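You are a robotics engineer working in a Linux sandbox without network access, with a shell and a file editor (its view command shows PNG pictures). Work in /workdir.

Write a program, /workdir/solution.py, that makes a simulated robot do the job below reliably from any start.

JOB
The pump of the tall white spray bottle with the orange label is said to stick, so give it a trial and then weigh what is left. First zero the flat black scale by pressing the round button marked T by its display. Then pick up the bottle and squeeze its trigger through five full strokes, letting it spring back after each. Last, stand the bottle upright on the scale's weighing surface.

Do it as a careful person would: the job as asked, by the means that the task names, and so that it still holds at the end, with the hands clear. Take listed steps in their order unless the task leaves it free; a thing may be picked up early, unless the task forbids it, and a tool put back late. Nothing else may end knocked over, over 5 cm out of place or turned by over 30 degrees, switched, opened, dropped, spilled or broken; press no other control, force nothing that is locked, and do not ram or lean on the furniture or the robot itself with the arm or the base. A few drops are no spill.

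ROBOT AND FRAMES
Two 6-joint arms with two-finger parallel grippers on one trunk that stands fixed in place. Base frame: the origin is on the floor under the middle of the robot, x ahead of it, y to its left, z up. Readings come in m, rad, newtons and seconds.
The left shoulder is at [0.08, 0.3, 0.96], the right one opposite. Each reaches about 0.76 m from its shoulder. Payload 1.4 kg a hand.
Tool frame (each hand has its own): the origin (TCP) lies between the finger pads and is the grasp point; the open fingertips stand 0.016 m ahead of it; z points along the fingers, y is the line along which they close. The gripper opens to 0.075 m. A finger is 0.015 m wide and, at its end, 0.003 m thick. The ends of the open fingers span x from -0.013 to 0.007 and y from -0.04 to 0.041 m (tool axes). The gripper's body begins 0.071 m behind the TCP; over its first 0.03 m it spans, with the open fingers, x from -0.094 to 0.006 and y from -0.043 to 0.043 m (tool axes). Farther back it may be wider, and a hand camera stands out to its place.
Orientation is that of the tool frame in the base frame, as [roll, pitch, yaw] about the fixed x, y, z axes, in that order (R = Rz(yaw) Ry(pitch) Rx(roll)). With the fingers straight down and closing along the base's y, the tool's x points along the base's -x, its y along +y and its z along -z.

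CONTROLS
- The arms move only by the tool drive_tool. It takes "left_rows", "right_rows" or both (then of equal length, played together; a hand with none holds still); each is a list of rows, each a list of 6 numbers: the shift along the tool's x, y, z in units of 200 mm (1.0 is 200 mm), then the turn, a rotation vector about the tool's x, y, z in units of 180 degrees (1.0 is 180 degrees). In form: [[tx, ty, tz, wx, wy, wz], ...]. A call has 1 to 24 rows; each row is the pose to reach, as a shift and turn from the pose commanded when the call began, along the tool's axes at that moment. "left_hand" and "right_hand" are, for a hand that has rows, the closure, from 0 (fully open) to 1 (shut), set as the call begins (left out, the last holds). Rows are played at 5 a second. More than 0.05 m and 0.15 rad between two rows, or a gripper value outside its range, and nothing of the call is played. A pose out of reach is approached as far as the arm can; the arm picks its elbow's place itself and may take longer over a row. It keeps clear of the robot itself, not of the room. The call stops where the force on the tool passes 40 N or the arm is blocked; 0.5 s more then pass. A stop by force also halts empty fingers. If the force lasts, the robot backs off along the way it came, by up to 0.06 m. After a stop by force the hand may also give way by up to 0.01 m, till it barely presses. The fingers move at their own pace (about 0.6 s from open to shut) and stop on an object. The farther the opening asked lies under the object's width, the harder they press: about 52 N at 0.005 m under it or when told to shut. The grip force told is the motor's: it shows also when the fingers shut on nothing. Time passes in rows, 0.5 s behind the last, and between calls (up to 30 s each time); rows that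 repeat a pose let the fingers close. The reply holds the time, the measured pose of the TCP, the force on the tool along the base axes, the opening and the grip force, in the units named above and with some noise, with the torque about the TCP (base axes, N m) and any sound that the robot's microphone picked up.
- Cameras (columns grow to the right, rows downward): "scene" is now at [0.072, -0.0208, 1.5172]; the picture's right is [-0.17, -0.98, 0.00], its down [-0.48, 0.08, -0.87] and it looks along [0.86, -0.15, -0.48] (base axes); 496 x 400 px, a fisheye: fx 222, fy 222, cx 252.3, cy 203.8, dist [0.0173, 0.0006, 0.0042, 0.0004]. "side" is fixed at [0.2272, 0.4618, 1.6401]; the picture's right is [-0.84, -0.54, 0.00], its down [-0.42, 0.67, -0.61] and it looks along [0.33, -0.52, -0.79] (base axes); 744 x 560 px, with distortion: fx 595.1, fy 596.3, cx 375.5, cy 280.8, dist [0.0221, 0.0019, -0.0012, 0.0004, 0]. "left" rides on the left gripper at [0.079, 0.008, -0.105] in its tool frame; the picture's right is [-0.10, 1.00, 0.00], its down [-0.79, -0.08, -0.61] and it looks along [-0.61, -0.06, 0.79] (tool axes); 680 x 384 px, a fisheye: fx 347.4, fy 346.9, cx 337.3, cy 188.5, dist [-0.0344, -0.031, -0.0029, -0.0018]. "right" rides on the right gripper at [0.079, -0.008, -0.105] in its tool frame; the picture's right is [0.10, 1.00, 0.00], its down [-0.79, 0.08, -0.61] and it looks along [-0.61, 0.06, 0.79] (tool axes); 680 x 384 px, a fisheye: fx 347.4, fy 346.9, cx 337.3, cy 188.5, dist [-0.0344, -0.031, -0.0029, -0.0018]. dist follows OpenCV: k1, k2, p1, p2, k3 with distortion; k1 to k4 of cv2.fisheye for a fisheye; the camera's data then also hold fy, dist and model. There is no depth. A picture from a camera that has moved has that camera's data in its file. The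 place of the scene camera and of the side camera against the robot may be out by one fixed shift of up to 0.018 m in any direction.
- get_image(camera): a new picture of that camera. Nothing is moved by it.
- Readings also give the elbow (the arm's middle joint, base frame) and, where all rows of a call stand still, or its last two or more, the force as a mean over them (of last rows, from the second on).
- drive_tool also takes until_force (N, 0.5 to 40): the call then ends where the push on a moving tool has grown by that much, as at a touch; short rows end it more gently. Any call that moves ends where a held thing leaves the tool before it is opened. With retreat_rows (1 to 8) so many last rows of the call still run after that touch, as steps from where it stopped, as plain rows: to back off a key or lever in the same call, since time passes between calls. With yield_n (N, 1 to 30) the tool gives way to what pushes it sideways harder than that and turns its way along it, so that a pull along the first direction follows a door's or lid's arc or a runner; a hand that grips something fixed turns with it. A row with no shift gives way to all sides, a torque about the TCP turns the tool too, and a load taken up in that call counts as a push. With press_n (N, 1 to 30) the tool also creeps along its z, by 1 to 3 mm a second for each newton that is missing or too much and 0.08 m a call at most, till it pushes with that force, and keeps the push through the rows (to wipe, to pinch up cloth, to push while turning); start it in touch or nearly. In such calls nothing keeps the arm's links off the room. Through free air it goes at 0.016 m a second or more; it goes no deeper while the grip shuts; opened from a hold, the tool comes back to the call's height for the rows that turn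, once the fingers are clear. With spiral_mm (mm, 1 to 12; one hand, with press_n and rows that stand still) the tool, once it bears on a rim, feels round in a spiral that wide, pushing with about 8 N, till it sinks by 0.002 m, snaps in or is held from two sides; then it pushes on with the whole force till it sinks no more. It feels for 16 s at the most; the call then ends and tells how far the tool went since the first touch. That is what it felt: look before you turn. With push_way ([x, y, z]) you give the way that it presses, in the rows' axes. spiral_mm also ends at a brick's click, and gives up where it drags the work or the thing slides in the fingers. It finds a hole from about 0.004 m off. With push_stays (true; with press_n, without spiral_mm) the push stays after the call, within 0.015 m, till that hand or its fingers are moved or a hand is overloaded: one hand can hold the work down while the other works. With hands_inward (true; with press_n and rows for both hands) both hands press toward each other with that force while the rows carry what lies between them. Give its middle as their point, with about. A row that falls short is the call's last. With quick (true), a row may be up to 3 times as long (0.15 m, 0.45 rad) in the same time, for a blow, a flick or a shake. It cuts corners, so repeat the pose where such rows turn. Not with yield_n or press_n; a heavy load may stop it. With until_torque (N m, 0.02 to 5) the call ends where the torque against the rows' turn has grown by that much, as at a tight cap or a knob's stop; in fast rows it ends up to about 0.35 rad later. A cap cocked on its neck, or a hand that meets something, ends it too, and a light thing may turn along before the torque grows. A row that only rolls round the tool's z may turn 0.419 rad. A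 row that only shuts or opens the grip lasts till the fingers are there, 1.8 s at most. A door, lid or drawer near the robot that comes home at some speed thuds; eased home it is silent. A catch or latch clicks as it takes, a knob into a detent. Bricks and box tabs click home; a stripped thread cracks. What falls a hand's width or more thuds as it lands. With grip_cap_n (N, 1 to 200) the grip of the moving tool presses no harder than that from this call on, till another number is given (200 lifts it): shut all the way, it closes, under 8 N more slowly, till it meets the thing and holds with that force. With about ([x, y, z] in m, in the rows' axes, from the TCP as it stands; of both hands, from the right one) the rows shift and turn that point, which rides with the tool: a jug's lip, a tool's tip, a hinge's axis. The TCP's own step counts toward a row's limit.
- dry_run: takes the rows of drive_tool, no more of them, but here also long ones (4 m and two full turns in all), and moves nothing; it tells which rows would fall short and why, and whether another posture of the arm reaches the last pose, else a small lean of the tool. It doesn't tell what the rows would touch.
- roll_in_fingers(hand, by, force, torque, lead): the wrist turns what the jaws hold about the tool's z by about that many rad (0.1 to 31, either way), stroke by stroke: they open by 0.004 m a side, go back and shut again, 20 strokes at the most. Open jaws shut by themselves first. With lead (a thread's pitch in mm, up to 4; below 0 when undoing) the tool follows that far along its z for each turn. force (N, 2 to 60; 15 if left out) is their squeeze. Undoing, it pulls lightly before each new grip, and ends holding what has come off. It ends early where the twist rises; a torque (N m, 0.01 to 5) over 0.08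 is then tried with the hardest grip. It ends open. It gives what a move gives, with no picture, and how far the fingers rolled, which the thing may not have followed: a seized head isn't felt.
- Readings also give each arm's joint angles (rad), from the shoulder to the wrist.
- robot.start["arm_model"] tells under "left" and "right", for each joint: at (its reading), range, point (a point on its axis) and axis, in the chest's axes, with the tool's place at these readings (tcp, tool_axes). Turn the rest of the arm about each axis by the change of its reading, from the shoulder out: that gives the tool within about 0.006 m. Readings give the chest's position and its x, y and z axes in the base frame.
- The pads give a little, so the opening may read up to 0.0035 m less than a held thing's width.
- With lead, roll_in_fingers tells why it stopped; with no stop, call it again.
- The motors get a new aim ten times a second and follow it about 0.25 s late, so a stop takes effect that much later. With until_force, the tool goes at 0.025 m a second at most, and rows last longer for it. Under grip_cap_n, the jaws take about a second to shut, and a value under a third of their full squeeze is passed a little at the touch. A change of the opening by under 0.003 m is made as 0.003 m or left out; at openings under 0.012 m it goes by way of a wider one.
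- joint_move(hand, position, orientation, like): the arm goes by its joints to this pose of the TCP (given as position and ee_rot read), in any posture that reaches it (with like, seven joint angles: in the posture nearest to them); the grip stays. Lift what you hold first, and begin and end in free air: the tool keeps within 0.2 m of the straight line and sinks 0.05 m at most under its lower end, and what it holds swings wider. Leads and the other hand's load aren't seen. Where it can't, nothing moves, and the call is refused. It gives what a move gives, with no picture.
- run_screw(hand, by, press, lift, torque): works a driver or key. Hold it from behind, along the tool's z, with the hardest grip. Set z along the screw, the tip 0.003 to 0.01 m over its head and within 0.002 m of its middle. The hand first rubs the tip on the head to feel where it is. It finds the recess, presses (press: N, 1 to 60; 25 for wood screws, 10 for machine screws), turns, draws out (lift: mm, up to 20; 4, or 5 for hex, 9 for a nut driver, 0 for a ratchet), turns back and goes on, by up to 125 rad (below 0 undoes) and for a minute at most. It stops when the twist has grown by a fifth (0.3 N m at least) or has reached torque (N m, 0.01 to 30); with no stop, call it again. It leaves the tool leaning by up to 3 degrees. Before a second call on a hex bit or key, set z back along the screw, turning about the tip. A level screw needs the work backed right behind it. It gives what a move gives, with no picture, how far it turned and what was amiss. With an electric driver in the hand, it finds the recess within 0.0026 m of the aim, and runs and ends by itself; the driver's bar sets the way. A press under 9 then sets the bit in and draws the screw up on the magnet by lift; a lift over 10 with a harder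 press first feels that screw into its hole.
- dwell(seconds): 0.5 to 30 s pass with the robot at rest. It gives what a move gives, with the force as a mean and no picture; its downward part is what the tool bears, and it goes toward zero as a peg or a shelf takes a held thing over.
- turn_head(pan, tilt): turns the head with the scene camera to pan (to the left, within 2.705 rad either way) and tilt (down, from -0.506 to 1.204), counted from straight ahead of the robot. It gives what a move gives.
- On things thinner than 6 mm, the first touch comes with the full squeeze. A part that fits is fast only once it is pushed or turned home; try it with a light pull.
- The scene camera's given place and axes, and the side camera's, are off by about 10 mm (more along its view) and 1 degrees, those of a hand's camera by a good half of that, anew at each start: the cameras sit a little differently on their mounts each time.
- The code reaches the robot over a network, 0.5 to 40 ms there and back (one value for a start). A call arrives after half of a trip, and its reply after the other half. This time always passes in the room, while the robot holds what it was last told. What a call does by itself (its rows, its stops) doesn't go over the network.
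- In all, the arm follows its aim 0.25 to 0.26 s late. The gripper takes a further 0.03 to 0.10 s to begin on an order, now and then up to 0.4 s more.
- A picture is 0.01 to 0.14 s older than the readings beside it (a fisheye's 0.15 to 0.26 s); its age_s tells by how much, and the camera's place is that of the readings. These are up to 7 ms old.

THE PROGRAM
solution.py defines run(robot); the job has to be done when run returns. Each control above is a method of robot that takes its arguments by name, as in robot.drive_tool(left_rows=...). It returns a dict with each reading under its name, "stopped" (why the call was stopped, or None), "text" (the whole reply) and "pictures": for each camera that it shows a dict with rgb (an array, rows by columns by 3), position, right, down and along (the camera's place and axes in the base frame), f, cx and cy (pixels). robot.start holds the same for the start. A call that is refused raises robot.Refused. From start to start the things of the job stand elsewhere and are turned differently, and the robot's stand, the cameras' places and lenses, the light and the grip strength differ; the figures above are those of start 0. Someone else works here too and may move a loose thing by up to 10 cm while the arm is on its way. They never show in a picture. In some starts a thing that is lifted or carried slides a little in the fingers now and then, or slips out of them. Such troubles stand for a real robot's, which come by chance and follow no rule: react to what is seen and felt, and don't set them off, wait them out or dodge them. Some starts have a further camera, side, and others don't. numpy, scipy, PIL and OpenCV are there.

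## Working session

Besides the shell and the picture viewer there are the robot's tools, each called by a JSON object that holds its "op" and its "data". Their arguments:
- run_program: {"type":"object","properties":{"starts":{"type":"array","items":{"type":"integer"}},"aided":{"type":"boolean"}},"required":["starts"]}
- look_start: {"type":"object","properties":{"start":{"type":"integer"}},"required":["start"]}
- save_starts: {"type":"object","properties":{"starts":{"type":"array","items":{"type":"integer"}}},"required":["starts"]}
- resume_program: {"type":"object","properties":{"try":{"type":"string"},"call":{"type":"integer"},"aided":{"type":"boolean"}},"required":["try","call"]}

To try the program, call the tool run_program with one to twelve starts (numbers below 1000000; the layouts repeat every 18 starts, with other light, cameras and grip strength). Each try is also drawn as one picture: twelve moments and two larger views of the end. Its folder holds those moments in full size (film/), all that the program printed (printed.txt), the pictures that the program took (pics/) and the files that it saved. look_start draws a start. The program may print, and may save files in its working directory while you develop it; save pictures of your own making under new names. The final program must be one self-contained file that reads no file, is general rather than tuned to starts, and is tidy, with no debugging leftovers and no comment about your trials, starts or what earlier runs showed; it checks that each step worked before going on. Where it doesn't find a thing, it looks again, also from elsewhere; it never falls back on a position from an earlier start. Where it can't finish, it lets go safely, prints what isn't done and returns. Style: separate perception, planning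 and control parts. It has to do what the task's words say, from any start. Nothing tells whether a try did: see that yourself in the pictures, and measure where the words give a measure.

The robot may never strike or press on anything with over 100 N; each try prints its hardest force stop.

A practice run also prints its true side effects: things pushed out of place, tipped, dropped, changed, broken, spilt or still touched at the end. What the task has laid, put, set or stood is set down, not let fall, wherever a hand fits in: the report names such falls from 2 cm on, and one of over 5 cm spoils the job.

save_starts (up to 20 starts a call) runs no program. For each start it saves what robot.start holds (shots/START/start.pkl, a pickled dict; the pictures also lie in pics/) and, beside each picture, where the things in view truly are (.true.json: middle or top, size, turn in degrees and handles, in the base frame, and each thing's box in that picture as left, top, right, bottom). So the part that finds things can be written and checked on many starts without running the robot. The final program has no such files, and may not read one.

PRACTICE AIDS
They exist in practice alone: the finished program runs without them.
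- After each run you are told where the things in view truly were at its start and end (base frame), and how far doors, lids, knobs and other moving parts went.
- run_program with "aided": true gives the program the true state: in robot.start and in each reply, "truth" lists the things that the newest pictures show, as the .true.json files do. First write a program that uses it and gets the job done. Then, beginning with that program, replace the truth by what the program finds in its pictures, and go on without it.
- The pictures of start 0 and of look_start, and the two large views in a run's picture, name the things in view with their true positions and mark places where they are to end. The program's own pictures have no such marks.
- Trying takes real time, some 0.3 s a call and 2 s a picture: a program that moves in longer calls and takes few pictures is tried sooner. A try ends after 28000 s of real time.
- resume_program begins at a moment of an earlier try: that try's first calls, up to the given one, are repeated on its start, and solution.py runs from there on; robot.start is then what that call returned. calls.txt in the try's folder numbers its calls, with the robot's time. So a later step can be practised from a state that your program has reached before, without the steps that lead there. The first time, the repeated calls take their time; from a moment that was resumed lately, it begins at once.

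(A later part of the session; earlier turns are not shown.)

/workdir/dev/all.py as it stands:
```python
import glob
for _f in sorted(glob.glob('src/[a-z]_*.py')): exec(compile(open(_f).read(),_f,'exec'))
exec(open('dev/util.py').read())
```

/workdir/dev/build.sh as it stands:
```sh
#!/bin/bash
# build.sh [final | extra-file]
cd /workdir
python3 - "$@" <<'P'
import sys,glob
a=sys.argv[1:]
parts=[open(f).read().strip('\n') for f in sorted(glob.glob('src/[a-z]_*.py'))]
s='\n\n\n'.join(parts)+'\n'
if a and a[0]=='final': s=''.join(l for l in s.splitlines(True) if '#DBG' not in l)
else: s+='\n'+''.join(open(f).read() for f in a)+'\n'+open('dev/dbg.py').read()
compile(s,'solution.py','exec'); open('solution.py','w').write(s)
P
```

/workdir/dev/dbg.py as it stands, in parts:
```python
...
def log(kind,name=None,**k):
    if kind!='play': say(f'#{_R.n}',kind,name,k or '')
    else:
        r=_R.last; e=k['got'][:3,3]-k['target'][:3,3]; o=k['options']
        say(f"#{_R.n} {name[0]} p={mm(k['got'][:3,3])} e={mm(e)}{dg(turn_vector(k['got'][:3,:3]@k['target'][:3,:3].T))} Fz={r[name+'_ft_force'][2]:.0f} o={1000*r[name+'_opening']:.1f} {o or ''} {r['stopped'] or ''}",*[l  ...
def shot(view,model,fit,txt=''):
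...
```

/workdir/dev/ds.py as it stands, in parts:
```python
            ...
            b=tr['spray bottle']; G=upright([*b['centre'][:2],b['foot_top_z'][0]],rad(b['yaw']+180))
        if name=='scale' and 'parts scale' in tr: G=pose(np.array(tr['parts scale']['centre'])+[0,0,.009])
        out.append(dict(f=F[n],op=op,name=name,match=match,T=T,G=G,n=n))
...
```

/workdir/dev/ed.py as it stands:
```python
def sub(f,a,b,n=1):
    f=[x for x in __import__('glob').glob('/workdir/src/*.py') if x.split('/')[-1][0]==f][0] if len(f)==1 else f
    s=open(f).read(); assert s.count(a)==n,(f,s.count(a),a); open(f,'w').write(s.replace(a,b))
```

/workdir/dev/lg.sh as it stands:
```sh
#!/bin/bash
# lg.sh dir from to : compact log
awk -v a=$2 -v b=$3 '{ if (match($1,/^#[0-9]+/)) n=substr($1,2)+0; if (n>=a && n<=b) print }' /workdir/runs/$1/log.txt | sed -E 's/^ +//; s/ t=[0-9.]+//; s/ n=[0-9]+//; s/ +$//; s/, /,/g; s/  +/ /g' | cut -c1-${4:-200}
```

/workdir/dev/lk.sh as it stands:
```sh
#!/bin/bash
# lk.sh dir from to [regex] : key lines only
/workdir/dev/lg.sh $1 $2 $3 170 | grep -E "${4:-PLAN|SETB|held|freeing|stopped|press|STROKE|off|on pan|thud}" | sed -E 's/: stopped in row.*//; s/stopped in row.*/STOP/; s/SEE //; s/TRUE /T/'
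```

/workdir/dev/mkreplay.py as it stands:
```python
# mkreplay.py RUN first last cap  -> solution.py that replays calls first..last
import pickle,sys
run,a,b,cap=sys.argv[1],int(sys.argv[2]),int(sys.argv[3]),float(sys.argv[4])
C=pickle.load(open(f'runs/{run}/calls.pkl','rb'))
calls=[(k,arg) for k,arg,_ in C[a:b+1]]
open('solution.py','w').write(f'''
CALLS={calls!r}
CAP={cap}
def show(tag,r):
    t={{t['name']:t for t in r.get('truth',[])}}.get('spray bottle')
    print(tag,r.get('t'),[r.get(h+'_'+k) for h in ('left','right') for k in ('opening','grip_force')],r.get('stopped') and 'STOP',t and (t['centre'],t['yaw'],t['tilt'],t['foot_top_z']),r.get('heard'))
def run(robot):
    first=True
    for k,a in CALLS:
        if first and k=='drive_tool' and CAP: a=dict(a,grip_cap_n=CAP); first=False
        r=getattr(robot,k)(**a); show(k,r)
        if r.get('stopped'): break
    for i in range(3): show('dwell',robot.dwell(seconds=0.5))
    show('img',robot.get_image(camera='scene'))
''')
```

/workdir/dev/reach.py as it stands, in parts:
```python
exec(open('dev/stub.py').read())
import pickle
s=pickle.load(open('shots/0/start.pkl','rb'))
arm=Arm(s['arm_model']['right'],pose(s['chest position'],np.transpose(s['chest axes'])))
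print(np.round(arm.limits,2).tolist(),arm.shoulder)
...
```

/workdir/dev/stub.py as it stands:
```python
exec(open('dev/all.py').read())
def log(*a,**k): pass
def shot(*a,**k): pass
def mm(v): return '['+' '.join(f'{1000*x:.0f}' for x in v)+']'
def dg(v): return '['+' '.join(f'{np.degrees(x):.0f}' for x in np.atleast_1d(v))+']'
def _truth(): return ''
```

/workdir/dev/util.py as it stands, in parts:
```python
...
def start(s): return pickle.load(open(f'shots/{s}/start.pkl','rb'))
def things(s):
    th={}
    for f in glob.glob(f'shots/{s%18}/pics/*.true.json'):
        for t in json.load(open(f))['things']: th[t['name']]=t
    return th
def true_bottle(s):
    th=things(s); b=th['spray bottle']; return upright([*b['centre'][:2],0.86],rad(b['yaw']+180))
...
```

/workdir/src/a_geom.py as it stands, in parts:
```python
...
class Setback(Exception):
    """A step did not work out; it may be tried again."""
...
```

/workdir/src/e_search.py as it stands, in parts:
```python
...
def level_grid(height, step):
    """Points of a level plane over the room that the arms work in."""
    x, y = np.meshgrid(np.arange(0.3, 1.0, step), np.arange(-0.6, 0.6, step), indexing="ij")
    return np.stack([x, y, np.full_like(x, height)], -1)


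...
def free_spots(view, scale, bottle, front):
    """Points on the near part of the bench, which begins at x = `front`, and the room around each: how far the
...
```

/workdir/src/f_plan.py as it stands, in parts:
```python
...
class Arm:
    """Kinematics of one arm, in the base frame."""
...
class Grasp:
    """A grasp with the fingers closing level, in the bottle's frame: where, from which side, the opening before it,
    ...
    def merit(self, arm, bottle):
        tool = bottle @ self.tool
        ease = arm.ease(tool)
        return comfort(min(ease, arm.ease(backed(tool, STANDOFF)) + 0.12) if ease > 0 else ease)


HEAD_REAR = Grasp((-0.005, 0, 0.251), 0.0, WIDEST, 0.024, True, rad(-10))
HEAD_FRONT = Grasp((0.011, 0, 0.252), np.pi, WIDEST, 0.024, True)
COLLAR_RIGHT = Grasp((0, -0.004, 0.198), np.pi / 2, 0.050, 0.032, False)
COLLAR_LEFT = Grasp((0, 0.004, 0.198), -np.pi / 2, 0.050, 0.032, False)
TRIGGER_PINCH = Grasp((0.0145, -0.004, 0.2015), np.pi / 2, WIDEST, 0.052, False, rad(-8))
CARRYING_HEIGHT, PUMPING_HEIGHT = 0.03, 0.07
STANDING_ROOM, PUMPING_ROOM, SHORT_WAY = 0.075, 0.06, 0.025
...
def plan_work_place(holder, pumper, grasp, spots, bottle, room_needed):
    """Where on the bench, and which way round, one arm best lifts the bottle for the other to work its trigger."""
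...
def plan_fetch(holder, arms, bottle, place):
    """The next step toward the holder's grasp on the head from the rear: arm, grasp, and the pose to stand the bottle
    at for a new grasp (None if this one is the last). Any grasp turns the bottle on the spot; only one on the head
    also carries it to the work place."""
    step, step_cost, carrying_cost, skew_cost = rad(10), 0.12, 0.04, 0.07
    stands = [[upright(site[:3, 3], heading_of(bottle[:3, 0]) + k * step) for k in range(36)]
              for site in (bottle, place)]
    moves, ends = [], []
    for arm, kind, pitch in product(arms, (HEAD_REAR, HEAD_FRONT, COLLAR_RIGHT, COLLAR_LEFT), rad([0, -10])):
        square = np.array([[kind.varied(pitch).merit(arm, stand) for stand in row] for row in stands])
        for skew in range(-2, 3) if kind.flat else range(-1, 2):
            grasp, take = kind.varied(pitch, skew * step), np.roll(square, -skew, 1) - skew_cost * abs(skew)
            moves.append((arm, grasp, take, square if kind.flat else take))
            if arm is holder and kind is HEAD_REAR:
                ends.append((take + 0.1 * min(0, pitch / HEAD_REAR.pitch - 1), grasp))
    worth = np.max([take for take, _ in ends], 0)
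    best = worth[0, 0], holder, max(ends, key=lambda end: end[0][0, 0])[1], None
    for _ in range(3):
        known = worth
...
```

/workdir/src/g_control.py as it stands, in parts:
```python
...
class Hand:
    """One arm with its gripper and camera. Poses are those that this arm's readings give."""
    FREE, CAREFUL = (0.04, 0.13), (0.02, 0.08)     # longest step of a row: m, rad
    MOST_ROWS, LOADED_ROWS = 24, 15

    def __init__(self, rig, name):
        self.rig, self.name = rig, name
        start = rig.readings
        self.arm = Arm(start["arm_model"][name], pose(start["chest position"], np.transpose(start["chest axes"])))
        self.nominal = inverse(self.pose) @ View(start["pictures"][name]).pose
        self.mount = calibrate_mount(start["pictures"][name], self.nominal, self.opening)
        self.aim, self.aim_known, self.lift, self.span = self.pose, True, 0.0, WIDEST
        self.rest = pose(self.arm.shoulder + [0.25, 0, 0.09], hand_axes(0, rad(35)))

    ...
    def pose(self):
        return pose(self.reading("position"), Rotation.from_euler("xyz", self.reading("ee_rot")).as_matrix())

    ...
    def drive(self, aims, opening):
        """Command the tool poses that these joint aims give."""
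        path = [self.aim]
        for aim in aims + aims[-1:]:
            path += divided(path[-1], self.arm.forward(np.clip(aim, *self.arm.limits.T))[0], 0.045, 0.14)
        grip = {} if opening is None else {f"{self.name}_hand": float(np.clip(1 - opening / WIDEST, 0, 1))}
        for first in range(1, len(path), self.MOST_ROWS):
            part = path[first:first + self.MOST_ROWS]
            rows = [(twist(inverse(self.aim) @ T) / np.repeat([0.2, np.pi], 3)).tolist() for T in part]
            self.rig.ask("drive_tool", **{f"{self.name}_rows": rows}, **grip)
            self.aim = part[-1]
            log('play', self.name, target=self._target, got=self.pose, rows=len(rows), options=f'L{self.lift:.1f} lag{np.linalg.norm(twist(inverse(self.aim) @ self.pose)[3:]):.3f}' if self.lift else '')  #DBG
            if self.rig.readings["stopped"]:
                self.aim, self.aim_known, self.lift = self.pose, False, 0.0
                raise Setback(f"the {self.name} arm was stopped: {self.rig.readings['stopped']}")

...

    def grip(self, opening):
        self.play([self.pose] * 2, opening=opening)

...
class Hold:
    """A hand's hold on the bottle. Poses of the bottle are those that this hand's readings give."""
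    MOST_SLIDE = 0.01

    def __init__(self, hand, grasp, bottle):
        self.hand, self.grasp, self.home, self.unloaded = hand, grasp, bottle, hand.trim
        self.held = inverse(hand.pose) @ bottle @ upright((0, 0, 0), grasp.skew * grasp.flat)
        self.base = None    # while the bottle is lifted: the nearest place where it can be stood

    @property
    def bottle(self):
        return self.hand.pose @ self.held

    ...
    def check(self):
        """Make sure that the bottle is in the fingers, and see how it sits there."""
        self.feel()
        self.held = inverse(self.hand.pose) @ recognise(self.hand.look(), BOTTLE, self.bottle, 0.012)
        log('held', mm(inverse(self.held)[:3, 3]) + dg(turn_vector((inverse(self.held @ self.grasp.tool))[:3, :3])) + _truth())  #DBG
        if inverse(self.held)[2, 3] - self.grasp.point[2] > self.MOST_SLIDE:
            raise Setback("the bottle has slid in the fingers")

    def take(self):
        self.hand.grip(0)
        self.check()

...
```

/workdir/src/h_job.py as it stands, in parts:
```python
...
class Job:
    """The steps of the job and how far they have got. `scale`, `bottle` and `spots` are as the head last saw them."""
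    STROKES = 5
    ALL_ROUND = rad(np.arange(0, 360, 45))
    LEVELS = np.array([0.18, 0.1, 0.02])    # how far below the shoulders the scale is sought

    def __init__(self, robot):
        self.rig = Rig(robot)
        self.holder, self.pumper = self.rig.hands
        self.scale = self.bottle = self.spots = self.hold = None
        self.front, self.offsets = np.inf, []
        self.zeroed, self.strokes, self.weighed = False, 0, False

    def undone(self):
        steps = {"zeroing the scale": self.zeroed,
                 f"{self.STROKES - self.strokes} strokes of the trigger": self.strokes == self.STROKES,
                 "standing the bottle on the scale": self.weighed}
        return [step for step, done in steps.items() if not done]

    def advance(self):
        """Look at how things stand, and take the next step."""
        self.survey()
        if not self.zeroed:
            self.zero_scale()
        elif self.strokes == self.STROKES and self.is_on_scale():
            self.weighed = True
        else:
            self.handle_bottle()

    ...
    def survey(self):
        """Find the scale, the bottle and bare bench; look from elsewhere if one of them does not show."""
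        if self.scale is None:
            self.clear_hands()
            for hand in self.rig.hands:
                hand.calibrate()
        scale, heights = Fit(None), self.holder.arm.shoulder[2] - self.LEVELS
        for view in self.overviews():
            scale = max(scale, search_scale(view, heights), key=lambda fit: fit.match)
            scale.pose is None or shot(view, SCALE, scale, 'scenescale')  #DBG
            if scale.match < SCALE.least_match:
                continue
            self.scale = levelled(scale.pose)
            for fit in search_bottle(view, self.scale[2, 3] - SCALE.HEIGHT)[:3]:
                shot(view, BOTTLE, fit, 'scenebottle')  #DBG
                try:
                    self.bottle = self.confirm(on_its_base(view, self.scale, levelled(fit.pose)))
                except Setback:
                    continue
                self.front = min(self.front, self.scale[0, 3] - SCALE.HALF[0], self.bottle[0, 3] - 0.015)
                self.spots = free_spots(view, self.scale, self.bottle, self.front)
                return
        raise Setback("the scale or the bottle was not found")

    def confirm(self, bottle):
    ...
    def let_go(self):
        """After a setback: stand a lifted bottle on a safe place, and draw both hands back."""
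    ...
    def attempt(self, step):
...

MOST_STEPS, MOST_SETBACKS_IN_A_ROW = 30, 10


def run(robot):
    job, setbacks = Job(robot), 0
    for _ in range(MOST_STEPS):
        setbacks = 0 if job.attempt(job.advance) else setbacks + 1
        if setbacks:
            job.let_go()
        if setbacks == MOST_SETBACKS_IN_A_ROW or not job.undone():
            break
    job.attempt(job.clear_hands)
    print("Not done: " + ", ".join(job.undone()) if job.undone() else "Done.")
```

```bash
cd /workdir && cp -r src dev/src_ctx5 && cat > dev/t30.py <<'E'
exec(open('dev/stub.py').read())
import re
src=open('src/f_plan.py').read()
variant=sys.argv[1]
if variant=='b':
    src=src.replace("        square = np.array(","        if not kind.flat and pitch==0: continue\n        square = np.array(")
exec(src)
def synth(s):
    th=things(s); sc=th['parts scale']['centre']; front=sc[0]-0.11
    grid=level_grid(0.86,0.005)
    beyond=np.max(abs(grid[...,:2]-sc[:2])-SCALE.HALF,-1)
    blocked=((beyond<0.005)|(grid[...,0]<front-0.01)|(grid[...,0]>front+0.23)).astype(np.uint8)
    room=cv2.distanceTransform(1-blocked,cv2.DIST_L2,5)*0.005
    return grid,room,front
tot=[]
for s in range(18):
    st=start(s); ch=pose(st['chest position'],np.transpose(st['chest axes']))
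    L,R=[Arm(st['arm_model'][h],ch) for h in('left','right')]
    grid,room,front=synth(s); b=true_bottle(s); out=[]; worst=1
    for step in range(6):
        near=(room>0)&(grid[...,0]<max(front+0.11,b[0,3]+0.01)); spots=grid[near],room[near]
        place=plan_work_place(L,R,HEAD_REAR,spots,b,STANDING_ROOM)
        arm,g,stand=plan_fetch(L,[L,R],b,place)
        m=g.merit(arm,b); worst=min(worst,m)
        out.append(('L' if arm is L else 'R')+dg([g.heading,g.skew,g.pitch])+f'{m:.2f}')
        if stand is None: break
        b=stand
    print(s,' '.join(out),flush=True); tot.append((len(out),worst))
print(np.mean(tot,0))
E
(python3 dev/t30.py a > /tmp/a.txt &  python3 dev/t30.py b > /tmp/b.txt; wait); diff /tmp/a.txt /tmp/b.txt; grep -c 90 /tmp/a.txt
```

```text
1,3c1,3
< 0 R[90 0 0]0.98 L[0 0 -10]0.97
< 1 R[-90 0 0]0.99 R[0 -10 0]0.97 L[0 0 -10]0.95
< 2 R[-90 0 0]0.73 R[0 -10 0]0.92 L[0 0 -10]0.97
---
> 0 L[0 20 -10]0.90
> 1 R[0 -20 0]0.86 L[0 0 -10]0.95
> 2 L[180 0 -10]0.92 L[-90 0 -10]0.83 L[0 -10 -10]0.93
5c5
< 4 R[180 0 0]0.99 L[90 0 0]0.98 L[0 10 -10]0.95
---
> 4 R[180 0 0]0.99 L[90 0 -10]0.91 L[0 10 -10]0.95
9c9
< 8 R[180 0 0]0.98 R[90 0 0]0.91 L[0 0 -10]0.96
---
> 8 R[180 0 0]0.98 L[90 0 -10]0.94 L[0 10 -10]0.90
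12c12
< 11 L[90 0 0]0.90 R[90 0 0]0.99 L[0 0 -10]0.98
---
> 11 L[90 0 -10]0.77 L[0 10 -10]0.92
14,15c14,15
< 13 R[-90 10 0]0.99 R[0 -10 0]0.98 L[0 0 -10]0.97
< 14 R[180 0 0]0.96 R[90 10 0]0.93 L[0 0 -10]0.97
---
> 13 R[-90 0 -10]0.88 L[-90 0 -10]0.88 L[0 -10 -10]0.94
> 14 R[180 0 0]0.96 L[90 0 -10]0.93 L[0 10 -10]0.92
17c17
< 16 L[90 10 0]0.92 R[90 0 0]0.97 L[0 0 -10]0.98
---
> 16 L[90 10 -10]0.87 L[0 20 -10]0.92
19c19
< [2.444 0.918]
---
> [2.222 0.897]
11
```

```bash
cd /workdir && python3 - <<'E'
exec(open('dev/ed.py').read())
sub('f','''COLLAR_RIGHT = Grasp((0, -0.004, 0.198), np.pi / 2, 0.050, 0.032, False)
COLLAR_LEFT = Grasp((0, 0.004, 0.198), -np.pi / 2, 0.050, 0.032, False)
''','''COLLAR_RIGHT = Grasp((0, -0.004, 0.195), np.pi / 2, 0.049, 0.032, False)
COLLAR_LEFT = Grasp((0, 0.004, 0.195), -np.pi / 2, 0.049, 0.032, False)
''')
sub('f','''CARRYING_HEIGHT, PUMPING_HEIGHT''','''# By how many steps of 10 degrees a grasp may be askew. At the collar, the head's rear end is in the way on one side.
SKEWS = {HEAD_REAR: range(-2, 3), HEAD_FRONT: range(-2, 3), COLLAR_RIGHT: (0, 1), COLLAR_LEFT: (-1, 0)}
CARRYING_HEIGHT, PUMPING_HEIGHT''')
sub('f','product(arms, (HEAD_REAR, HEAD_FRONT, COLLAR_RIGHT, COLLAR_LEFT), rad([0, -10]))','product(arms, SKEWS, rad([0, -10]))')
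sub('f','for skew in range(-2, 3) if kind.flat else range(-1, 2):','for skew in SKEWS[kind]:')
sub('g','''    MOST_ROWS, LOADED_ROWS = 24, 15
''','''    MOST_ROWS, LOADED_ROWS = 24, 15
    FULL_SQUEEZE = 200
''')
sub('g','''        self.aim, self.aim_known, self.lift, self.span = self.pose, True, 0.0, WIDEST
''','''        self.aim, self.aim_known, self.lift = self.pose, True, 0.0
        self.span, self.squeeze = WIDEST, self.FULL_SQUEEZE
''')
sub('g','''        grip = {} if opening is None else {f"{self.name}_hand": float(np.clip(1 - opening / WIDEST, 0, 1))}
''','''        grip = {} if opening is None else {f"{self.name}_hand": 1 - opening / WIDEST, "grip_cap_n": self.squeeze}
''')
sub('g','''    def grip(self, opening):
        self.play''','''    def grip(self, opening, squeeze=FULL_SQUEEZE):
        self.squeeze = squeeze
        self.play''')
sub('g','''    MOST_SLIDE = 0.01
''','''    MOST_SLIDE = 0.01
    LIFTING_SQUEEZE = 26    # enough to carry the bottle; harder fingers would flick it over if it slipped out
''')
sub('g','''        self.hand.grip(0)
        self.check()''','''        self.hand.grip(0, self.LIFTING_SQUEEZE if self.grasp.flat else Hand.FULL_SQUEEZE)
        self.check()''')
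# give up sooner when the things are not found at all
sub('h','''        self.front, self.offsets = np.inf, []
''','''        self.front, self.offsets = np.inf, []
        self.setbacks = self.vain_surveys = 0      # in a row
''')
sub('h','''                self.spots = free_spots(view, self.scale, self.bottle, self.front)
                return
        raise Setback("the scale or the bottle was not found")
''','''                self.spots, self.vain_surveys = free_spots(view, self.scale, self.bottle, self.front), 0
                return
        self.vain_surveys += 1
        raise Setback("the scale was not found" if self.scale is None else "the bottle was not found standing")
''')
sub('h','''    STROKES = 5
''','''    STROKES = 5
    MOST_STEPS, MOST_SETBACKS, MOST_VAIN_SURVEYS = 30, 10, 3
''')
sub('h','''    def advance(self):
''','''    def work(self):
        """Take step after step until the job is done, or too many have failed in a row."""
        for _ in range(self.MOST_STEPS):
            self.setbacks = 0 if self.attempt(self.advance) else self.setbacks + 1
            if self.setbacks:
                self.let_go()
            if not self.undone() or self.setbacks == self.MOST_SETBACKS or self.vain_surveys == self.MOST_VAIN_SURVEYS:
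                break
        self.attempt(self.clear_hands)

    def advance(self):
''')
s=open('src/h_job.py').read()
s=s[:s.index('MOST_STEPS, MOST_SETBACKS_IN_A_ROW = 30, 10')]+'''def run(robot):
    job = Job(robot)
    job.work()
    print("Not done: " + ", ".join(job.undone()) if job.undone() else "Done.")
'''
open('src/h_job.py','w').write(s)
E
sed -i "s/ o={1000\*r\[name+'_opening'\]:.1f} / o={1000*r[name+'_opening']:.1f} g{r['left_grip_force']:.0f}\/{r['right_grip_force']:.0f} /" dev/dbg.py
python3 dev/t30.py a | cut -c1-100; dev/build.sh
```

```text
0 R[90 0 0]0.98 L[0 0 -10]0.97
1 R[-90 0 0]0.99 R[0 -10 0]0.97 L[0 0 -10]0.95
2 R[-90 0 0]0.73 R[0 -10 0]0.92 L[0 0 -10]0.97
3 R[0 0 0]0.99 L[0 0 -10]0.96
4 R[180 0 0]0.99 L[90 0 0]0.98 L[0 10 -10]0.95
5 R[0 0 0]0.98 L[0 0 -10]0.96
6 R[0 0 0]0.93 L[0 0 -10]0.95
7 R[0 0 0]0.98 L[0 0 -10]0.90
8 R[180 0 0]0.98 R[90 0 0]0.91 L[0 0 -10]0.96
9 R[0 0 0]0.99 L[0 0 -10]0.95
10 R[0 0 0]0.98 L[0 0 -10]0.92
11 L[90 0 0]0.90 R[90 0 0]0.99 L[0 0 -10]0.98
12 R[0 0 -10]0.97 L[0 0 -10]0.90
13 R[-90 0 0]0.98 L[-90 0 0]0.97 L[0 -10 -10]0.94
14 R[180 0 0]0.96 R[90 10 0]0.93 L[0 0 -10]0.97
15 R[0 0 0]0.99 L[0 0 -10]0.92
16 L[90 10 0]0.93 R[90 0 0]0.97 L[0 0 -10]0.98
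17 R[0 0 -10]0.85 L[0 0 -10]0.88
[2.444 0.917]
```

{"op": "run_program", "data": {"starts": [404,409,413,118,113,315]}}

```text
start 404: the program ran to its end; ended at 305 s after 188 calls; force stops 0; side effects: none; picture: runs/024_start404/film.png
truly, at the start (base frame, m): parts scale tare button middle [0.579, 0.045, 0.879], slid to -0.0 (shut 0.0, open 0.002); spray bottle middle [0.655, -0.229, 0.995], turned -19.0 degrees; spray bottle trigger middle [0.62, -0.218, 1.085], turned to -0.0 degrees (shut 0.0, open 20.0); parts scale pan top [0.683, 0.1, 0.878], turned -90.0 degrees; parts scale middle [0.665, 0.1, 0.869], turned -90.0 degrees; big nut middle [0.692, 0.505, 0.864], turned -70.0 degrees; big nut middle [0.71, 0.485, 0.864], turned -90.0 degrees; long bolt middle [0.697, 0.568, 0.865], turned -138.0 degrees; long bolt middle [0.748, 0.518, 0.865], turned -98.0 degrees; wire brush middle [0.806, 0.27, 0.88], turned -88.0 degrees; left workbench drawer middle [0.779, 0.369, 0.735], slid to 0.0 (shut 0.0, open 0.544); right workbench drawer middle [0.779, -0.369, 0.735], slid to 0.0 (shut 0.0, open 0.544); vice jaw middle [0.535, 0.7, 0.93], slid to 0.0 (shut 0.0, open 0.08); cross screwdriver middle [0.825, -0.38, 0.875], turned 98.0 degrees
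truly, at the end (base frame, m): parts scale tare button middle [0.579, 0.045, 0.879], slid to -0.0 (shut 0.0, open 0.002); spray bottle middle [0.688, 0.104, 1.013], turned 160.0 degrees; spray bottle trigger middle [0.723, 0.092, 1.103], turned to -0.0 degrees (shut 0.0, open 20.0); parts scale pan top [0.683, 0.1, 0.878], turned -90.0 degrees; big nut middle [0.6, 0.48, 0.864], turned -50.0 degrees; long bolt middle [0.641, 0.531, 0.865], turned 20.0 degrees; parts scale middle [0.665, 0.1, 0.869], turned -90.0 degrees
truly, parts that move: parts scale tare button slides from 0 (shut) to 2 (open) mm: -0 at the start, -0 to 2 on the way, -0 at the end; spray bottle trigger turns from 0 (shut) to 20 (open) degrees: -0 at the start, -0 to 20 on the way, -0 at the end; left workbench drawer slides from 0 (shut) to 544 (open) mm: 0 at the start, 0 to 0 on the way, 0 at the end; right workbench drawer slides from 0 (shut) to 544 (open) mm: 0 at the start, 0 to 0 on the way, 0 at the end; vice jaw slides from 0 (shut) to 80 (open) mm: 0 at the start, 0 to 0 on the way, 0 at the end; vice screw bar turns from 0 (shut) to 200 (open) degrees: 0 at the start, 0 to 0 on the way, 0 at the end; started nail slides from 0 (shut) to 24 (open) mm: 0 at the start, 0 to 0 on the way, 0 at the end; bracket bolt turns from 0 (shut) to 200 (open) degrees: 0 at the start, 0 to 0 on the way, 0 at the end
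Done.
calls 188 t=305 cpu=67

start 409: the program ran to its end; ended at 297 s after 171 calls; force stops 0; side effects: none; picture: runs/024_start409/film.png
truly, at the start (base frame, m): parts scale tare button middle [0.579, 0.045, 0.879], slid to -0.0 (shut 0.0, open 0.002); spray bottle middle [0.568, -0.063, 0.995], turned -64.0 degrees; spray bottle trigger middle [0.552, -0.03, 1.085], turned to -0.0 degrees (shut 0.0, open 20.0); parts scale pan top [0.683, 0.1, 0.878], turned -90.0 degrees; big nut middle [0.6, 0.48, 0.864], turned -50.0 degrees; parts scale middle [0.665, 0.1, 0.869], turned -90.0 degrees; big nut middle [0.692, 0.505, 0.864], turned -70.0 degrees; big nut middle [0.71, 0.485, 0.864], turned -90.0 degrees; long bolt middle [0.697, 0.568, 0.865], turned -138.0 degrees; long bolt middle [0.748, 0.518, 0.865], turned -98.0 degrees; wire brush middle [0.806, 0.27, 0.88], turned -88.0 degrees; right workbench drawer middle [0.779, -0.369, 0.735], slid to 0.0 (shut 0.0, open 0.544); left workbench drawer middle [0.779, 0.369, 0.735], slid to 0.0 (shut 0.0, open 0.544); vice jaw middle [0.535, 0.7, 0.93], slid to 0.0 (shut 0.0, open 0.08); cross screwdriver middle [0.825, -0.38, 0.875], turned 98.0 degrees
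truly, at the end (base frame, m): parts scale tare button middle [0.579, 0.045, 0.879], slid to -0.0 (shut 0.0, open 0.002); spray bottle middle [0.69, 0.099, 1.013], turned 160.0 degrees; spray bottle trigger middle [0.724, 0.086, 1.103], turned to -0.0 degrees (shut 0.0, open 20.0); parts scale pan top [0.683, 0.1, 0.878], turned -90.0 degrees; big nut middle [0.6, 0.48, 0.864], turned -50.0 degrees; parts scale middle [0.665, 0.1, 0.869], turned -90.0 degrees; long bolt middle [0.641, 0.531, 0.865], turned 20.0 degrees
truly, parts that move: parts scale tare button slides from 0 (shut) to 2 (open) mm: -0 at the start, -0 to 2 on the way, -0 at the end; spray bottle trigger turns from 0 (shut) to 20 (open) degrees: -0 at the start, -0 to 20 on the way, -0 at the end; right workbench drawer slides from 0 (shut) to 544 (open) mm: 0 at the start, 0 to 0 on the way, 0 at the end; left workbench drawer slides from 0 (shut) to 544 (open) mm: 0 at the start, 0 to 0 on the way, 0 at the end; vice jaw slides from 0 (shut) to 80 (open) mm: 0 at the start, 0 to 0 on the way, 0 at the end; vice screw bar turns from 0 (shut) to 200 (open) degrees: 0 at the start, 0 to 0 on the way, 0 at the end; started nail slides from 0 (shut) to 24 (open) mm: 0 at the start, 0 to 0 on the way, 0 at the end; started screw turns from 0 (shut) to 1656 (open) degrees: 0 at the start, 0 to 0 on the way, 0 at the end
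Setback: the bottle is not where it was expected
Done.
calls 171 t=297 cpu=80

start 413: the program ran to its end; ended at 270 s after 152 calls; force stops 0; side effects: none; picture: runs/024_start413/film.png
truly, at the start (base frame, m): parts scale tare button middle [0.629, 0.045, 0.879], slid to -0.0 (shut 0.0, open 0.002); spray bottle middle [0.725, -0.04, 0.995], turned -175.0 degrees; spray bottle trigger middle [0.762, -0.037, 1.085], turned to -0.0 degrees (shut 0.0, open 20.0); parts scale pan top [0.733, 0.1, 0.878], turned -90.0 degrees; big nut middle [0.65, 0.48, 0.864], turned -50.0 degrees; long bolt middle [0.691, 0.531, 0.865], turned 20.0 degrees; parts scale middle [0.715, 0.1, 0.869], turned -90.0 degrees; big nut middle [0.742, 0.505, 0.864], turned -70.0 degrees; big nut middle [0.76, 0.485, 0.864], turned -90.0 degrees; vice jaw middle [0.585, 0.7, 0.93], slid to 0.0 (shut 0.0, open 0.08); long bolt middle [0.747, 0.568, 0.865], turned -138.0 degrees
truly, at the end (base frame, m): parts scale tare button middle [0.629, 0.045, 0.879], slid to -0.0 (shut 0.0, open 0.002); spray bottle middle [0.747, 0.096, 1.013], turned 150.0 degrees; spray bottle trigger middle [0.779, 0.078, 1.103], turned to -0.0 degrees (shut 0.0, open 20.0); parts scale pan top [0.733, 0.1, 0.878], turned -90.0 degrees; big nut middle [0.65, 0.48, 0.864], turned -50.0 degrees
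truly, parts that move: parts scale tare button slides from 0 (shut) to 2 (open) mm: -0 at the start, -0 to 2 on the way, -0 at the end; spray bottle trigger turns from 0 (shut) to 20 (open) degrees: -0 at the start, -0 to 20 on the way, -0 at the end; vice jaw slides from 0 (shut) to 80 (open) mm: 0 at the start, 0 to 0 on the way, 0 at the end; left workbench drawer slides from 0 (shut) to 544 (open) mm: 0 at the start, 0 to 0 on the way, 0 at the end; started screw turns from 0 (shut) to 1656 (open) degrees: 0 at the start, 0 to 0 on the way, 0 at the end; bracket bolt turns from 0 (shut) to 200 (open) degrees: 0 at the start, 0 to 0 on the way, 0 at the end; started nail slides from 0 (shut) to 24 (open) mm: 0 at the start, 0 to 0 on the way, 0 at the end; ultrasonic bath power button slides from 0 (shut) to 2 (open) mm: -0 at the start, -0 to -0 on the way, -0 at the end
Setback: the bottle has slid in the fingers
Done.
calls 152 t=270 cpu=63

start 118: the program ran to its end; ended at 267 s after 159 calls; force stops 0; side effects: none; picture: runs/024_start118/film.png
truly, at the start (base frame, m): parts scale tare button middle [0.579, -0.005, 0.879], slid to -0.0 (shut 0.0, open 0.002); spray bottle middle [0.644, -0.172, 0.995], turned -151.0 degrees; spray bottle trigger middle [0.676, -0.154, 1.085], turned to -0.0 degrees (shut 0.0, open 20.0); parts scale pan top [0.683, 0.05, 0.878], turned -90.0 degrees; big nut middle [0.6, 0.43, 0.864], turned -50.0 degrees; long bolt middle [0.641, 0.481, 0.865], turned 20.0 degrees; big nut middle [0.692, 0.455, 0.864], turned -70.0 degrees; big nut middle [0.71, 0.435, 0.864], turned -90.0 degrees; parts scale middle [0.665, 0.05, 0.869], turned -90.0 degrees; long bolt middle [0.697, 0.518, 0.865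], turned -138.0 degrees; vice jaw middle [0.535, 0.65, 0.93], slid to 0.0 (shut 0.0, open 0.08); long bolt middle [0.748, 0.468, 0.865], turned -98.0 degrees; left workbench drawer middle [0.779, 0.319, 0.735], slid to 0.0 (shut 0.0, open 0.544); wire brush middle [0.806, 0.22, 0.88], turned -88.0 degrees; right workbench drawer middle [0.779, -0.419, 0.735], slid to 0.0 (shut 0.0, open 0.544); long bolt middle [0.782, 0.498, 0.865], turned -76.0 degrees
truly, at the end (base frame, m): parts scale tare button middle [0.579, -0.005, 0.879], slid to -0.0 (shut 0.0, open 0.002); spray bottle middle [0.692, 0.052, 1.013], turned 160.0 degrees; spray bottle trigger middle [0.726, 0.04, 1.103], turned to -0.0 degrees (shut 0.0, open 20.0); parts scale pan top [0.683, 0.05, 0.878], turned -90.0 degrees; big nut middle [0.6, 0.43, 0.864], turned -50.0 degrees; long bolt middle [0.641, 0.481, 0.865], turned 20.0 degrees; big nut middle [0.692, 0.455, 0.864], turned -70.0 degrees; big nut middle [0.71, 0.435, 0.864], turned -90.0 degrees
truly, parts that move: parts scale tare button slides from 0 (shut) to 2 (open) mm: -0 at the start, -0 to 2 on the way, -0 at the end; spray bottle trigger turns from 0 (shut) to 20 (open) degrees: -0 at the start, -0 to 20 on the way, -0 at the end; vice jaw slides from 0 (shut) to 80 (open) mm: 0 at the start, 0 to 0 on the way, 0 at the end; left workbench drawer slides from 0 (shut) to 544 (open) mm: 0 at the start, 0 to 0 on the way, 0 at the end; right workbench drawer slides from 0 (shut) to 544 (open) mm: 0 at the start, 0 to 0 on the way, 0 at the end; vice screw bar turns from 0 (shut) to 200 (open) degrees: 0 at the start, 0 to 0 on the way, 0 at the end; bracket bolt turns from 0 (shut) to 200 (open) degrees: 0 at the start, 0 to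 0 on the way, 0 at the end; started nail slides from 0 (shut) to 24 (open) mm: 0 at the start, 0 to 0 on the way, 0 at the end
Done.
calls 159 t=267 cpu=58

start 113: the program ran to its end; ended at 243 s after 152 calls; force stops 0; side effects: none; picture: runs/024_start113/film.png
truly, at the start (base frame, m): parts scale tare button middle [0.529, 0.095, 0.879], slid to -0.0 (shut 0.0, open 0.002); spray bottle middle [0.642, -0.155, 0.995], turned -162.0 degrees; spray bottle trigger middle [0.677, -0.144, 1.085], turned to -0.0 degrees (shut 0.0, open 20.0); parts scale pan top [0.633, 0.15, 0.878], turned -90.0 degrees; parts scale middle [0.615, 0.15, 0.869], turned -90.0 degrees; big nut middle [0.55, 0.53, 0.864], turned -50.0 degrees; long bolt middle [0.591, 0.581, 0.865], turned 20.0 degrees; big nut middle [0.66, 0.535, 0.864], turned -90.0 degrees; big nut middle [0.642, 0.555, 0.864], turned -70.0 degrees; wire brush middle [0.756, 0.32, 0.88], turned -88.0 degrees; right workbench drawer middle [0.729, -0.319, 0.735], slid to 0.0 (shut 0.0, open 0.544); left workbench drawer middle [0.729, 0.419, 0.735], slid to 0.0 (shut 0.0, open 0.544); cross screwdriver middle [0.775, -0.33, 0.875], turned 98.0 degrees; long bolt middle [0.698, 0.568, 0.865], turned -98.0 degrees; long bolt middle [0.647, 0.618, 0.865], turned -138.0 degrees; hammer middle [0.798, -0.04, 0.876], turned -93.0 degrees
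truly, at the end (base frame, m): parts scale tare button middle [0.529, 0.095, 0.879], slid to -0.0 (shut 0.0, open 0.002); spray bottle middle [0.638, 0.153, 1.013], turned 171.0 degrees; spray bottle trigger middle [0.674, 0.147, 1.103], turned to -0.0 degrees (shut 0.0, open 20.0); parts scale pan top [0.633, 0.15, 0.878], turned -90.0 degrees; parts scale middle [0.615, 0.15, 0.869], turned -90.0 degrees; big nut middle [0.55, 0.53, 0.864], turned -50.0 degrees; long bolt middle [0.591, 0.581, 0.865], turned 20.0 degrees; big nut middle [0.642, 0.555, 0.864], turned -70.0 degrees; big nut middle [0.66, 0.535, 0.864], turned -90.0 degrees
truly, parts that move: parts scale tare button slides from 0 (shut) to 2 (open) mm: -0 at the start, -0 to 2 on the way, -0 at the end; spray bottle trigger turns from 0 (shut) to 20 (open) degrees: -0 at the start, -0 to 20 on the way, -0 at the end; right workbench drawer slides from 0 (shut) to 544 (open) mm: 0 at the start, 0 to 0 on the way, 0 at the end; left workbench drawer slides from 0 (shut) to 544 (open) mm: 0 at the start, 0 to 0 on the way, 0 at the end; bracket bolt turns from 0 (shut) to 200 (open) degrees: 0 at the start, 0 to 0 on the way, 0 at the end; started nail slides from 0 (shut) to 24 (open) mm: 0 at the start, 0 to 0 on the way, 0 at the end; started screw turns from 0 (shut) to 1656 (open) degrees: 0 at the start, 0 to 0 on the way, 0 at the end; ultrasonic bath timer knob turns from 0 (shut) to 270 (open) degrees: 0 at the start, 0 to 0 on the way, 0 at the end
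Done.
calls 152 t=242 cpu=51

start 315: the program ran to its end; ended at 306 s after 191 calls; force stops 0; side effects: none; picture: runs/024_start315/film.png
truly, at the start (base frame, m): parts scale tare button middle [0.579, 0.095, 0.879], slid to -0.0 (shut 0.0, open 0.002); spray bottle middle [0.591, -0.103, 0.995], turned -137.0 degrees; spray bottle trigger middle [0.618, -0.078, 1.085], turned to -0.0 degrees (shut 0.0, open 20.0); parts scale pan top [0.683, 0.15, 0.878], turned -90.0 degrees; big nut middle [0.6, 0.53, 0.864], turned -50.0 degrees; parts scale middle [0.665, 0.15, 0.869], turned -90.0 degrees; long bolt middle [0.641, 0.581, 0.865], turned 20.0 degrees; big nut middle [0.692, 0.555, 0.864], turned -70.0 degrees; big nut middle [0.71, 0.535, 0.864], turned -90.0 degrees; wire brush middle [0.806, 0.32, 0.88], turned -88.0 degrees; right workbench drawer middle [0.779, -0.319, 0.735], slid to 0.0 (shut 0.0, open 0.544); left workbench drawer middle [0.779, 0.419, 0.735], slid to 0.0 (shut 0.0, open 0.544); cross screwdriver middle [0.825, -0.33, 0.875], turned 98.0 degrees; long bolt middle [0.697, 0.618, 0.865], turned -138.0 degrees; long bolt middle [0.748, 0.568, 0.865], turned -98.0 degrees
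truly, at the end (base frame, m): parts scale tare button middle [0.579, 0.095, 0.879], slid to -0.0 (shut 0.0, open 0.002); spray bottle middle [0.692, 0.154, 1.013], turned 161.0 degrees; spray bottle trigger middle [0.727, 0.142, 1.103], turned to -0.0 degrees (shut 0.0, open 20.0); parts scale pan top [0.683, 0.15, 0.878], turned -90.0 degrees; big nut middle [0.6, 0.53, 0.864], turned -50.0 degrees; parts scale middle [0.665, 0.15, 0.869], turned -90.0 degrees; long bolt middle [0.641, 0.581, 0.865], turned 20.0 degrees
truly, parts that move: parts scale tare button slides from 0 (shut) to 2 (open) mm: -0 at the start, -0 to 2 on the way, -0 at the end; spray bottle trigger turns from 0 (shut) to 20 (open) degrees: -0 at the start, -0 to 20 on the way, -0 at the end; right workbench drawer slides from 0 (shut) to 544 (open) mm: 0 at the start, 0 to 0 on the way, 0 at the end; left workbench drawer slides from 0 (shut) to 544 (open) mm: 0 at the start, 0 to 0 on the way, 0 at the end; bracket bolt turns from 0 (shut) to 200 (open) degrees: 0 at the start, 0 to 0 on the way, 0 at the end; started nail slides from 0 (shut) to 24 (open) mm: 0 at the start, 0 to 0 on the way, 0 at the end; started screw turns from 0 (shut) to 1656 (open) degrees: 0 at the start, 0 to 0 on the way, 0 at the end; ultrasonic bath power button slides from 0 (shut) to 2 (open) mm: -0 at the start, -0 to -0 on the way, -0 at the end
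Setback: the bottle has slid in the fingers
Done.
calls 191 t=306 cpu=68
```

```bash
cd /workdir && for r in 404 409 413 118 113 315; do echo "== $r"; dev/lk.sh 024_start$r 0 300 'held|SETB|on pan' | sed -E 's/held //' | tr '\n' ' ' | cut -c1-520; echo; done; dev/lk.sh 024_start404 0 300 'o=2[34]' | awk '{for(i=1;i<=NF;i++) if($i ~ /^g[0-9]/) printf "%s ",$i}'
```

```text
== 404
#45 [13 -1 249][0 -2 -1] #51 [11 -1 254][0 -1 -1] #54 [10 -2 254][0 -1 -0] #76 [0 -2 195][3 -0 1] #109 [-4 -0 252][0 2 0] #114 [-3 -1 252][-0 2 1] #117 [-4 -1 251][0 3 0] #120 [-3 -1 252][0 3 0] #169 [-5 -1 255][0 6 0] #173 [-5 -0 255][-0 6 -0] #187 on pan [-3 7 2][0 -21] 

== 409
#42 [0 5 193][0 -0 -1] #45 SETBACK the bottle is not where it was expected #67 [-0 5 193][-0 0 0] #98 [-4 -0 250][0 -1 0] #104 [-4 0 250][0 -1 0] #107 [-5 -1 250][0 0 0] #110 [-2 -0 256][-1 2 0] #156 [-1 -0 257][1 6 -0] #170 on pan [7 -2 3][2 -17] 

== 413
#47 [-3 1 251][-1 0 -1] #52 [-4 1 250][-1 0 -1] #55 [-4 1 254][-0 1 -1] #79 [-2 -0 252][-1 3 0] #85 [-2 -0 252][-1 3 0] #87 [-2 -1 254][0 3 0] #91 [-2 -1 255][0 3 0] #140 [-4 1 265][-1 4 -1] #140 SETBACK the bottle has slid in the fingers #151 on pan [10 -2 3][1 -30] 

== 118
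#45 [-6 0 249][2 -1 1] #50 [-6 0 250][4 -1 -0] #53 [-6 1 248][1 1 -1] #80 [-4 -0 250][-0 0 1] #85 [-4 -0 250][-0 0 1] #87 [-4 0 250][-0 -0 1] #92 [-4 -0 250][0 -0 1] #140 [-4 1 250][-2 3 -0] #144 [-4 1 255][0 2 0] #158 on pan [4 3 3][1 -22] 

== 113
#47 [-2 0 251][-3 -0 0] #52 [-3 -0 251][-3 -0 0] #54 [-3 0 250][-3 1 -0] #78 [-6 -0 250][1 -2 0] #83 [-6 0 250][1 -2 0] #86 [-6 0 251][-1 -2 1] #89 [-7 1 250][2 -2 -1] #133 [-9 1 249][1 0 -1] #137 [-9 1 250][1 -0 -1] #151 on pan [-1 2 1][1 -11] 

== 315
#47 [-6 1 251][0 1 -0] #71 [-3 1 252][0 0 -1] #77 [-2 0 255][1 0 -0] #81 [-3 -1 262][-1 -0 1] #81 SETBACK the bottle has slid in the fingers #114 [-4 -1 250][-1 -0 1] #120 [-3 -1 252][-1 -2 1] #122 [-4 -1 251][-1 -1 1] #125 [-4 -1 251][-1 -1 1] #172 [-3 -0 257][-1 3 0] #176 [-4 -0 256][-0 3 0] #190 on pan [4 5 2][1 -20] 

g0/23 g0/23 g0/23 g0/24 g0/23 g0/23 g0/22 g0/22 g0/23 g0/24 g24/0 g24/0 g24/0 g24/0 g24/0 g23/0 g24/0 g23/0 g24/0 g24/0 g23/0 g24/0 g23/0 g24/0 
```

```bash
cd /workdir && dev/lg.sh 012_start118 117 128 110; dev/lg.sh 018_start413 43 50 110; dev/lg.sh 024_start409 38 47 130; python3 dev/mkreplay.py 012_start118 119 129 26
```

```text
#117 l p=[608 -138 1121] e=[1 0 0][-0 0 -0] Fz=-1 o=75.0
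#118 SEE bottle m=0.35 s=314 [613 -145 1070] up[-2 4] h[-31] TRUE [618 -143] y-33 t0 f0
#118 tcp in bottle [-5 1 252][2 1 0]
#118 offset [-28 13]
#119 l p=[608 -138 1121] e=[0 -0 -0][0 -0 0] Fz=0 o=23.9
#120 SEE bottle m=0.42 s=268 [613 -144 1070] up[-1 4] h[-31] TRUE [618 -142] y-34 t0 f0
#120 held [-5 -0 252][2 1 1] TRUE [618 -142] y-34 t0 f0
#121 l p=[608 -138 1124] e=[0 1 3][-0 -0 0] Fz=-4 o=23.9 L4.0
#122 l p=[608 -138 1125] e=[-0 1 4][-0 -0 -0] Fz=-4 o=23.9 L5.5
#123 l p=[608 -138 1125] e=[1 1 4][-0 -1 -0] Fz=-3 o=23.9 L7.0
#124 l p=[608 -138 1127] e=[0 1 6][-0 -1 -0] Fz=-6 o=23.9 L8.5
#125 l p=[608 -137 1132] e=[0 1 11][-1 -2 -0] Fz=-9 o=23.9 L10.0
#126 l p=[607 -137 1147] e=[-1 2 26][-3 -4 -0] Fz=-10 o=23.8 L11.5
#127 SEE bottle m=0.38 s=250 [615 -145 1090] up[-4 6] h[-33] TRUE [622 -146] y-35 t3 f11
#127 held [-4 -0 257][0 -1 1] TRUE [622 -146] y-35 t3 f11
#127 PLAN pump [620 -115 836][-38]
#128 l p=[556 -72 1303] e=[-33 24 147][-13 -18 0] Fz=0 o=0.0 L9.0 stopped in row 5 (left hand): the held thing
#128 SETBACK the left arm was stopped: stopped in row 5 (left hand): the held thing left the tool; the command
#43 r p=[728 -40 1109] e=[1 0 1][-0 -0 0] Fz=1 o=75.1
#44 SEE bottle m=0.37 s=319 [730 -44 1057] up[1 2] h[5]
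#44 tcp in bottle [-3 2 252][-0 1 -0]
#44 offset [-8 -16]
#45 r p=[728 -42 1108] e=[0 -1 -1][0 0 -0] Fz=1 o=24.1
#46 SEE bottle m=0.40 s=222 [730 -44 1056] up[-0 1] h[4]
#46 held [-2 1 252][-1 2 -1]
#47 r p=[728 -42 1111] e=[-0 -0 2][0 -1 0] Fz=-3 o=24.1 L4.0 lag0.131
#48 r p=[728 -42 1111] e=[0 -1 3][0 -1 0] Fz=-3 o=24.1 L5.5 lag0.189
#49 r p=[728 -43 1112] e=[0 -1 4][0 -1 0] Fz=-4 o=24.1 L7.0 lag0.243
#50 r p=[705 -52 1238] e=[-23 -11 129][8 -18 1] Fz=1 o=0.0 L8.5 lag0.037 stopped in row 7 (right hand): the he
#50 SETBACK the right arm was stopped: stopped in row 7 (right hand): the held thing left the tool; the comman
#38 SEE bottle m=0.46 s=388 [577 -63 1054] up[0 4] h[116]
#39 r p=[573 -66 1049] e=[-1 -1 -0][-0 -0 -0] Fz=-1 o=49.0 g0/0
#40 SEE bottle m=0.36 s=305 [577 -63 1055] up[0 5] h[118]
#40 tcp in bottle [-1 5 194][2 -0 -0]
#40 offset [2 -3]
#41 r p=[573 -65 1048] e=[-0 0 -1][-0 0 -0] Fz=-1 o=31.7 g0/55
#42 SEE bottle m=0.43 s=262 [577 -63 1055] up[0 4] h[117]
#42 held [0 5 193][0 -0 -1]
#43 r p=[606 -64 1050] e=[1 3 3][-0 0 1] Fz=0 o=32.1 g0/55
#44 r p=[605 -66 1048] e=[-1 -1 -2][0 0 -1] Fz=-1 o=44.1 g0/0
#45 SEE bottle m=0.19 s=225 [594 -55 1059] up[3 4] h[75]
#45 SETBACK the bottle is not where it was expected
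#46 r p=[605 -66 1047] e=[0 -1 -1][-0 0 -0] Fz=1 o=49.0 g0/0
#47 r p=[500 -17 1045] e=[5 3 -7][-1 0 0] Fz=0 o=49.0 g0/0
```

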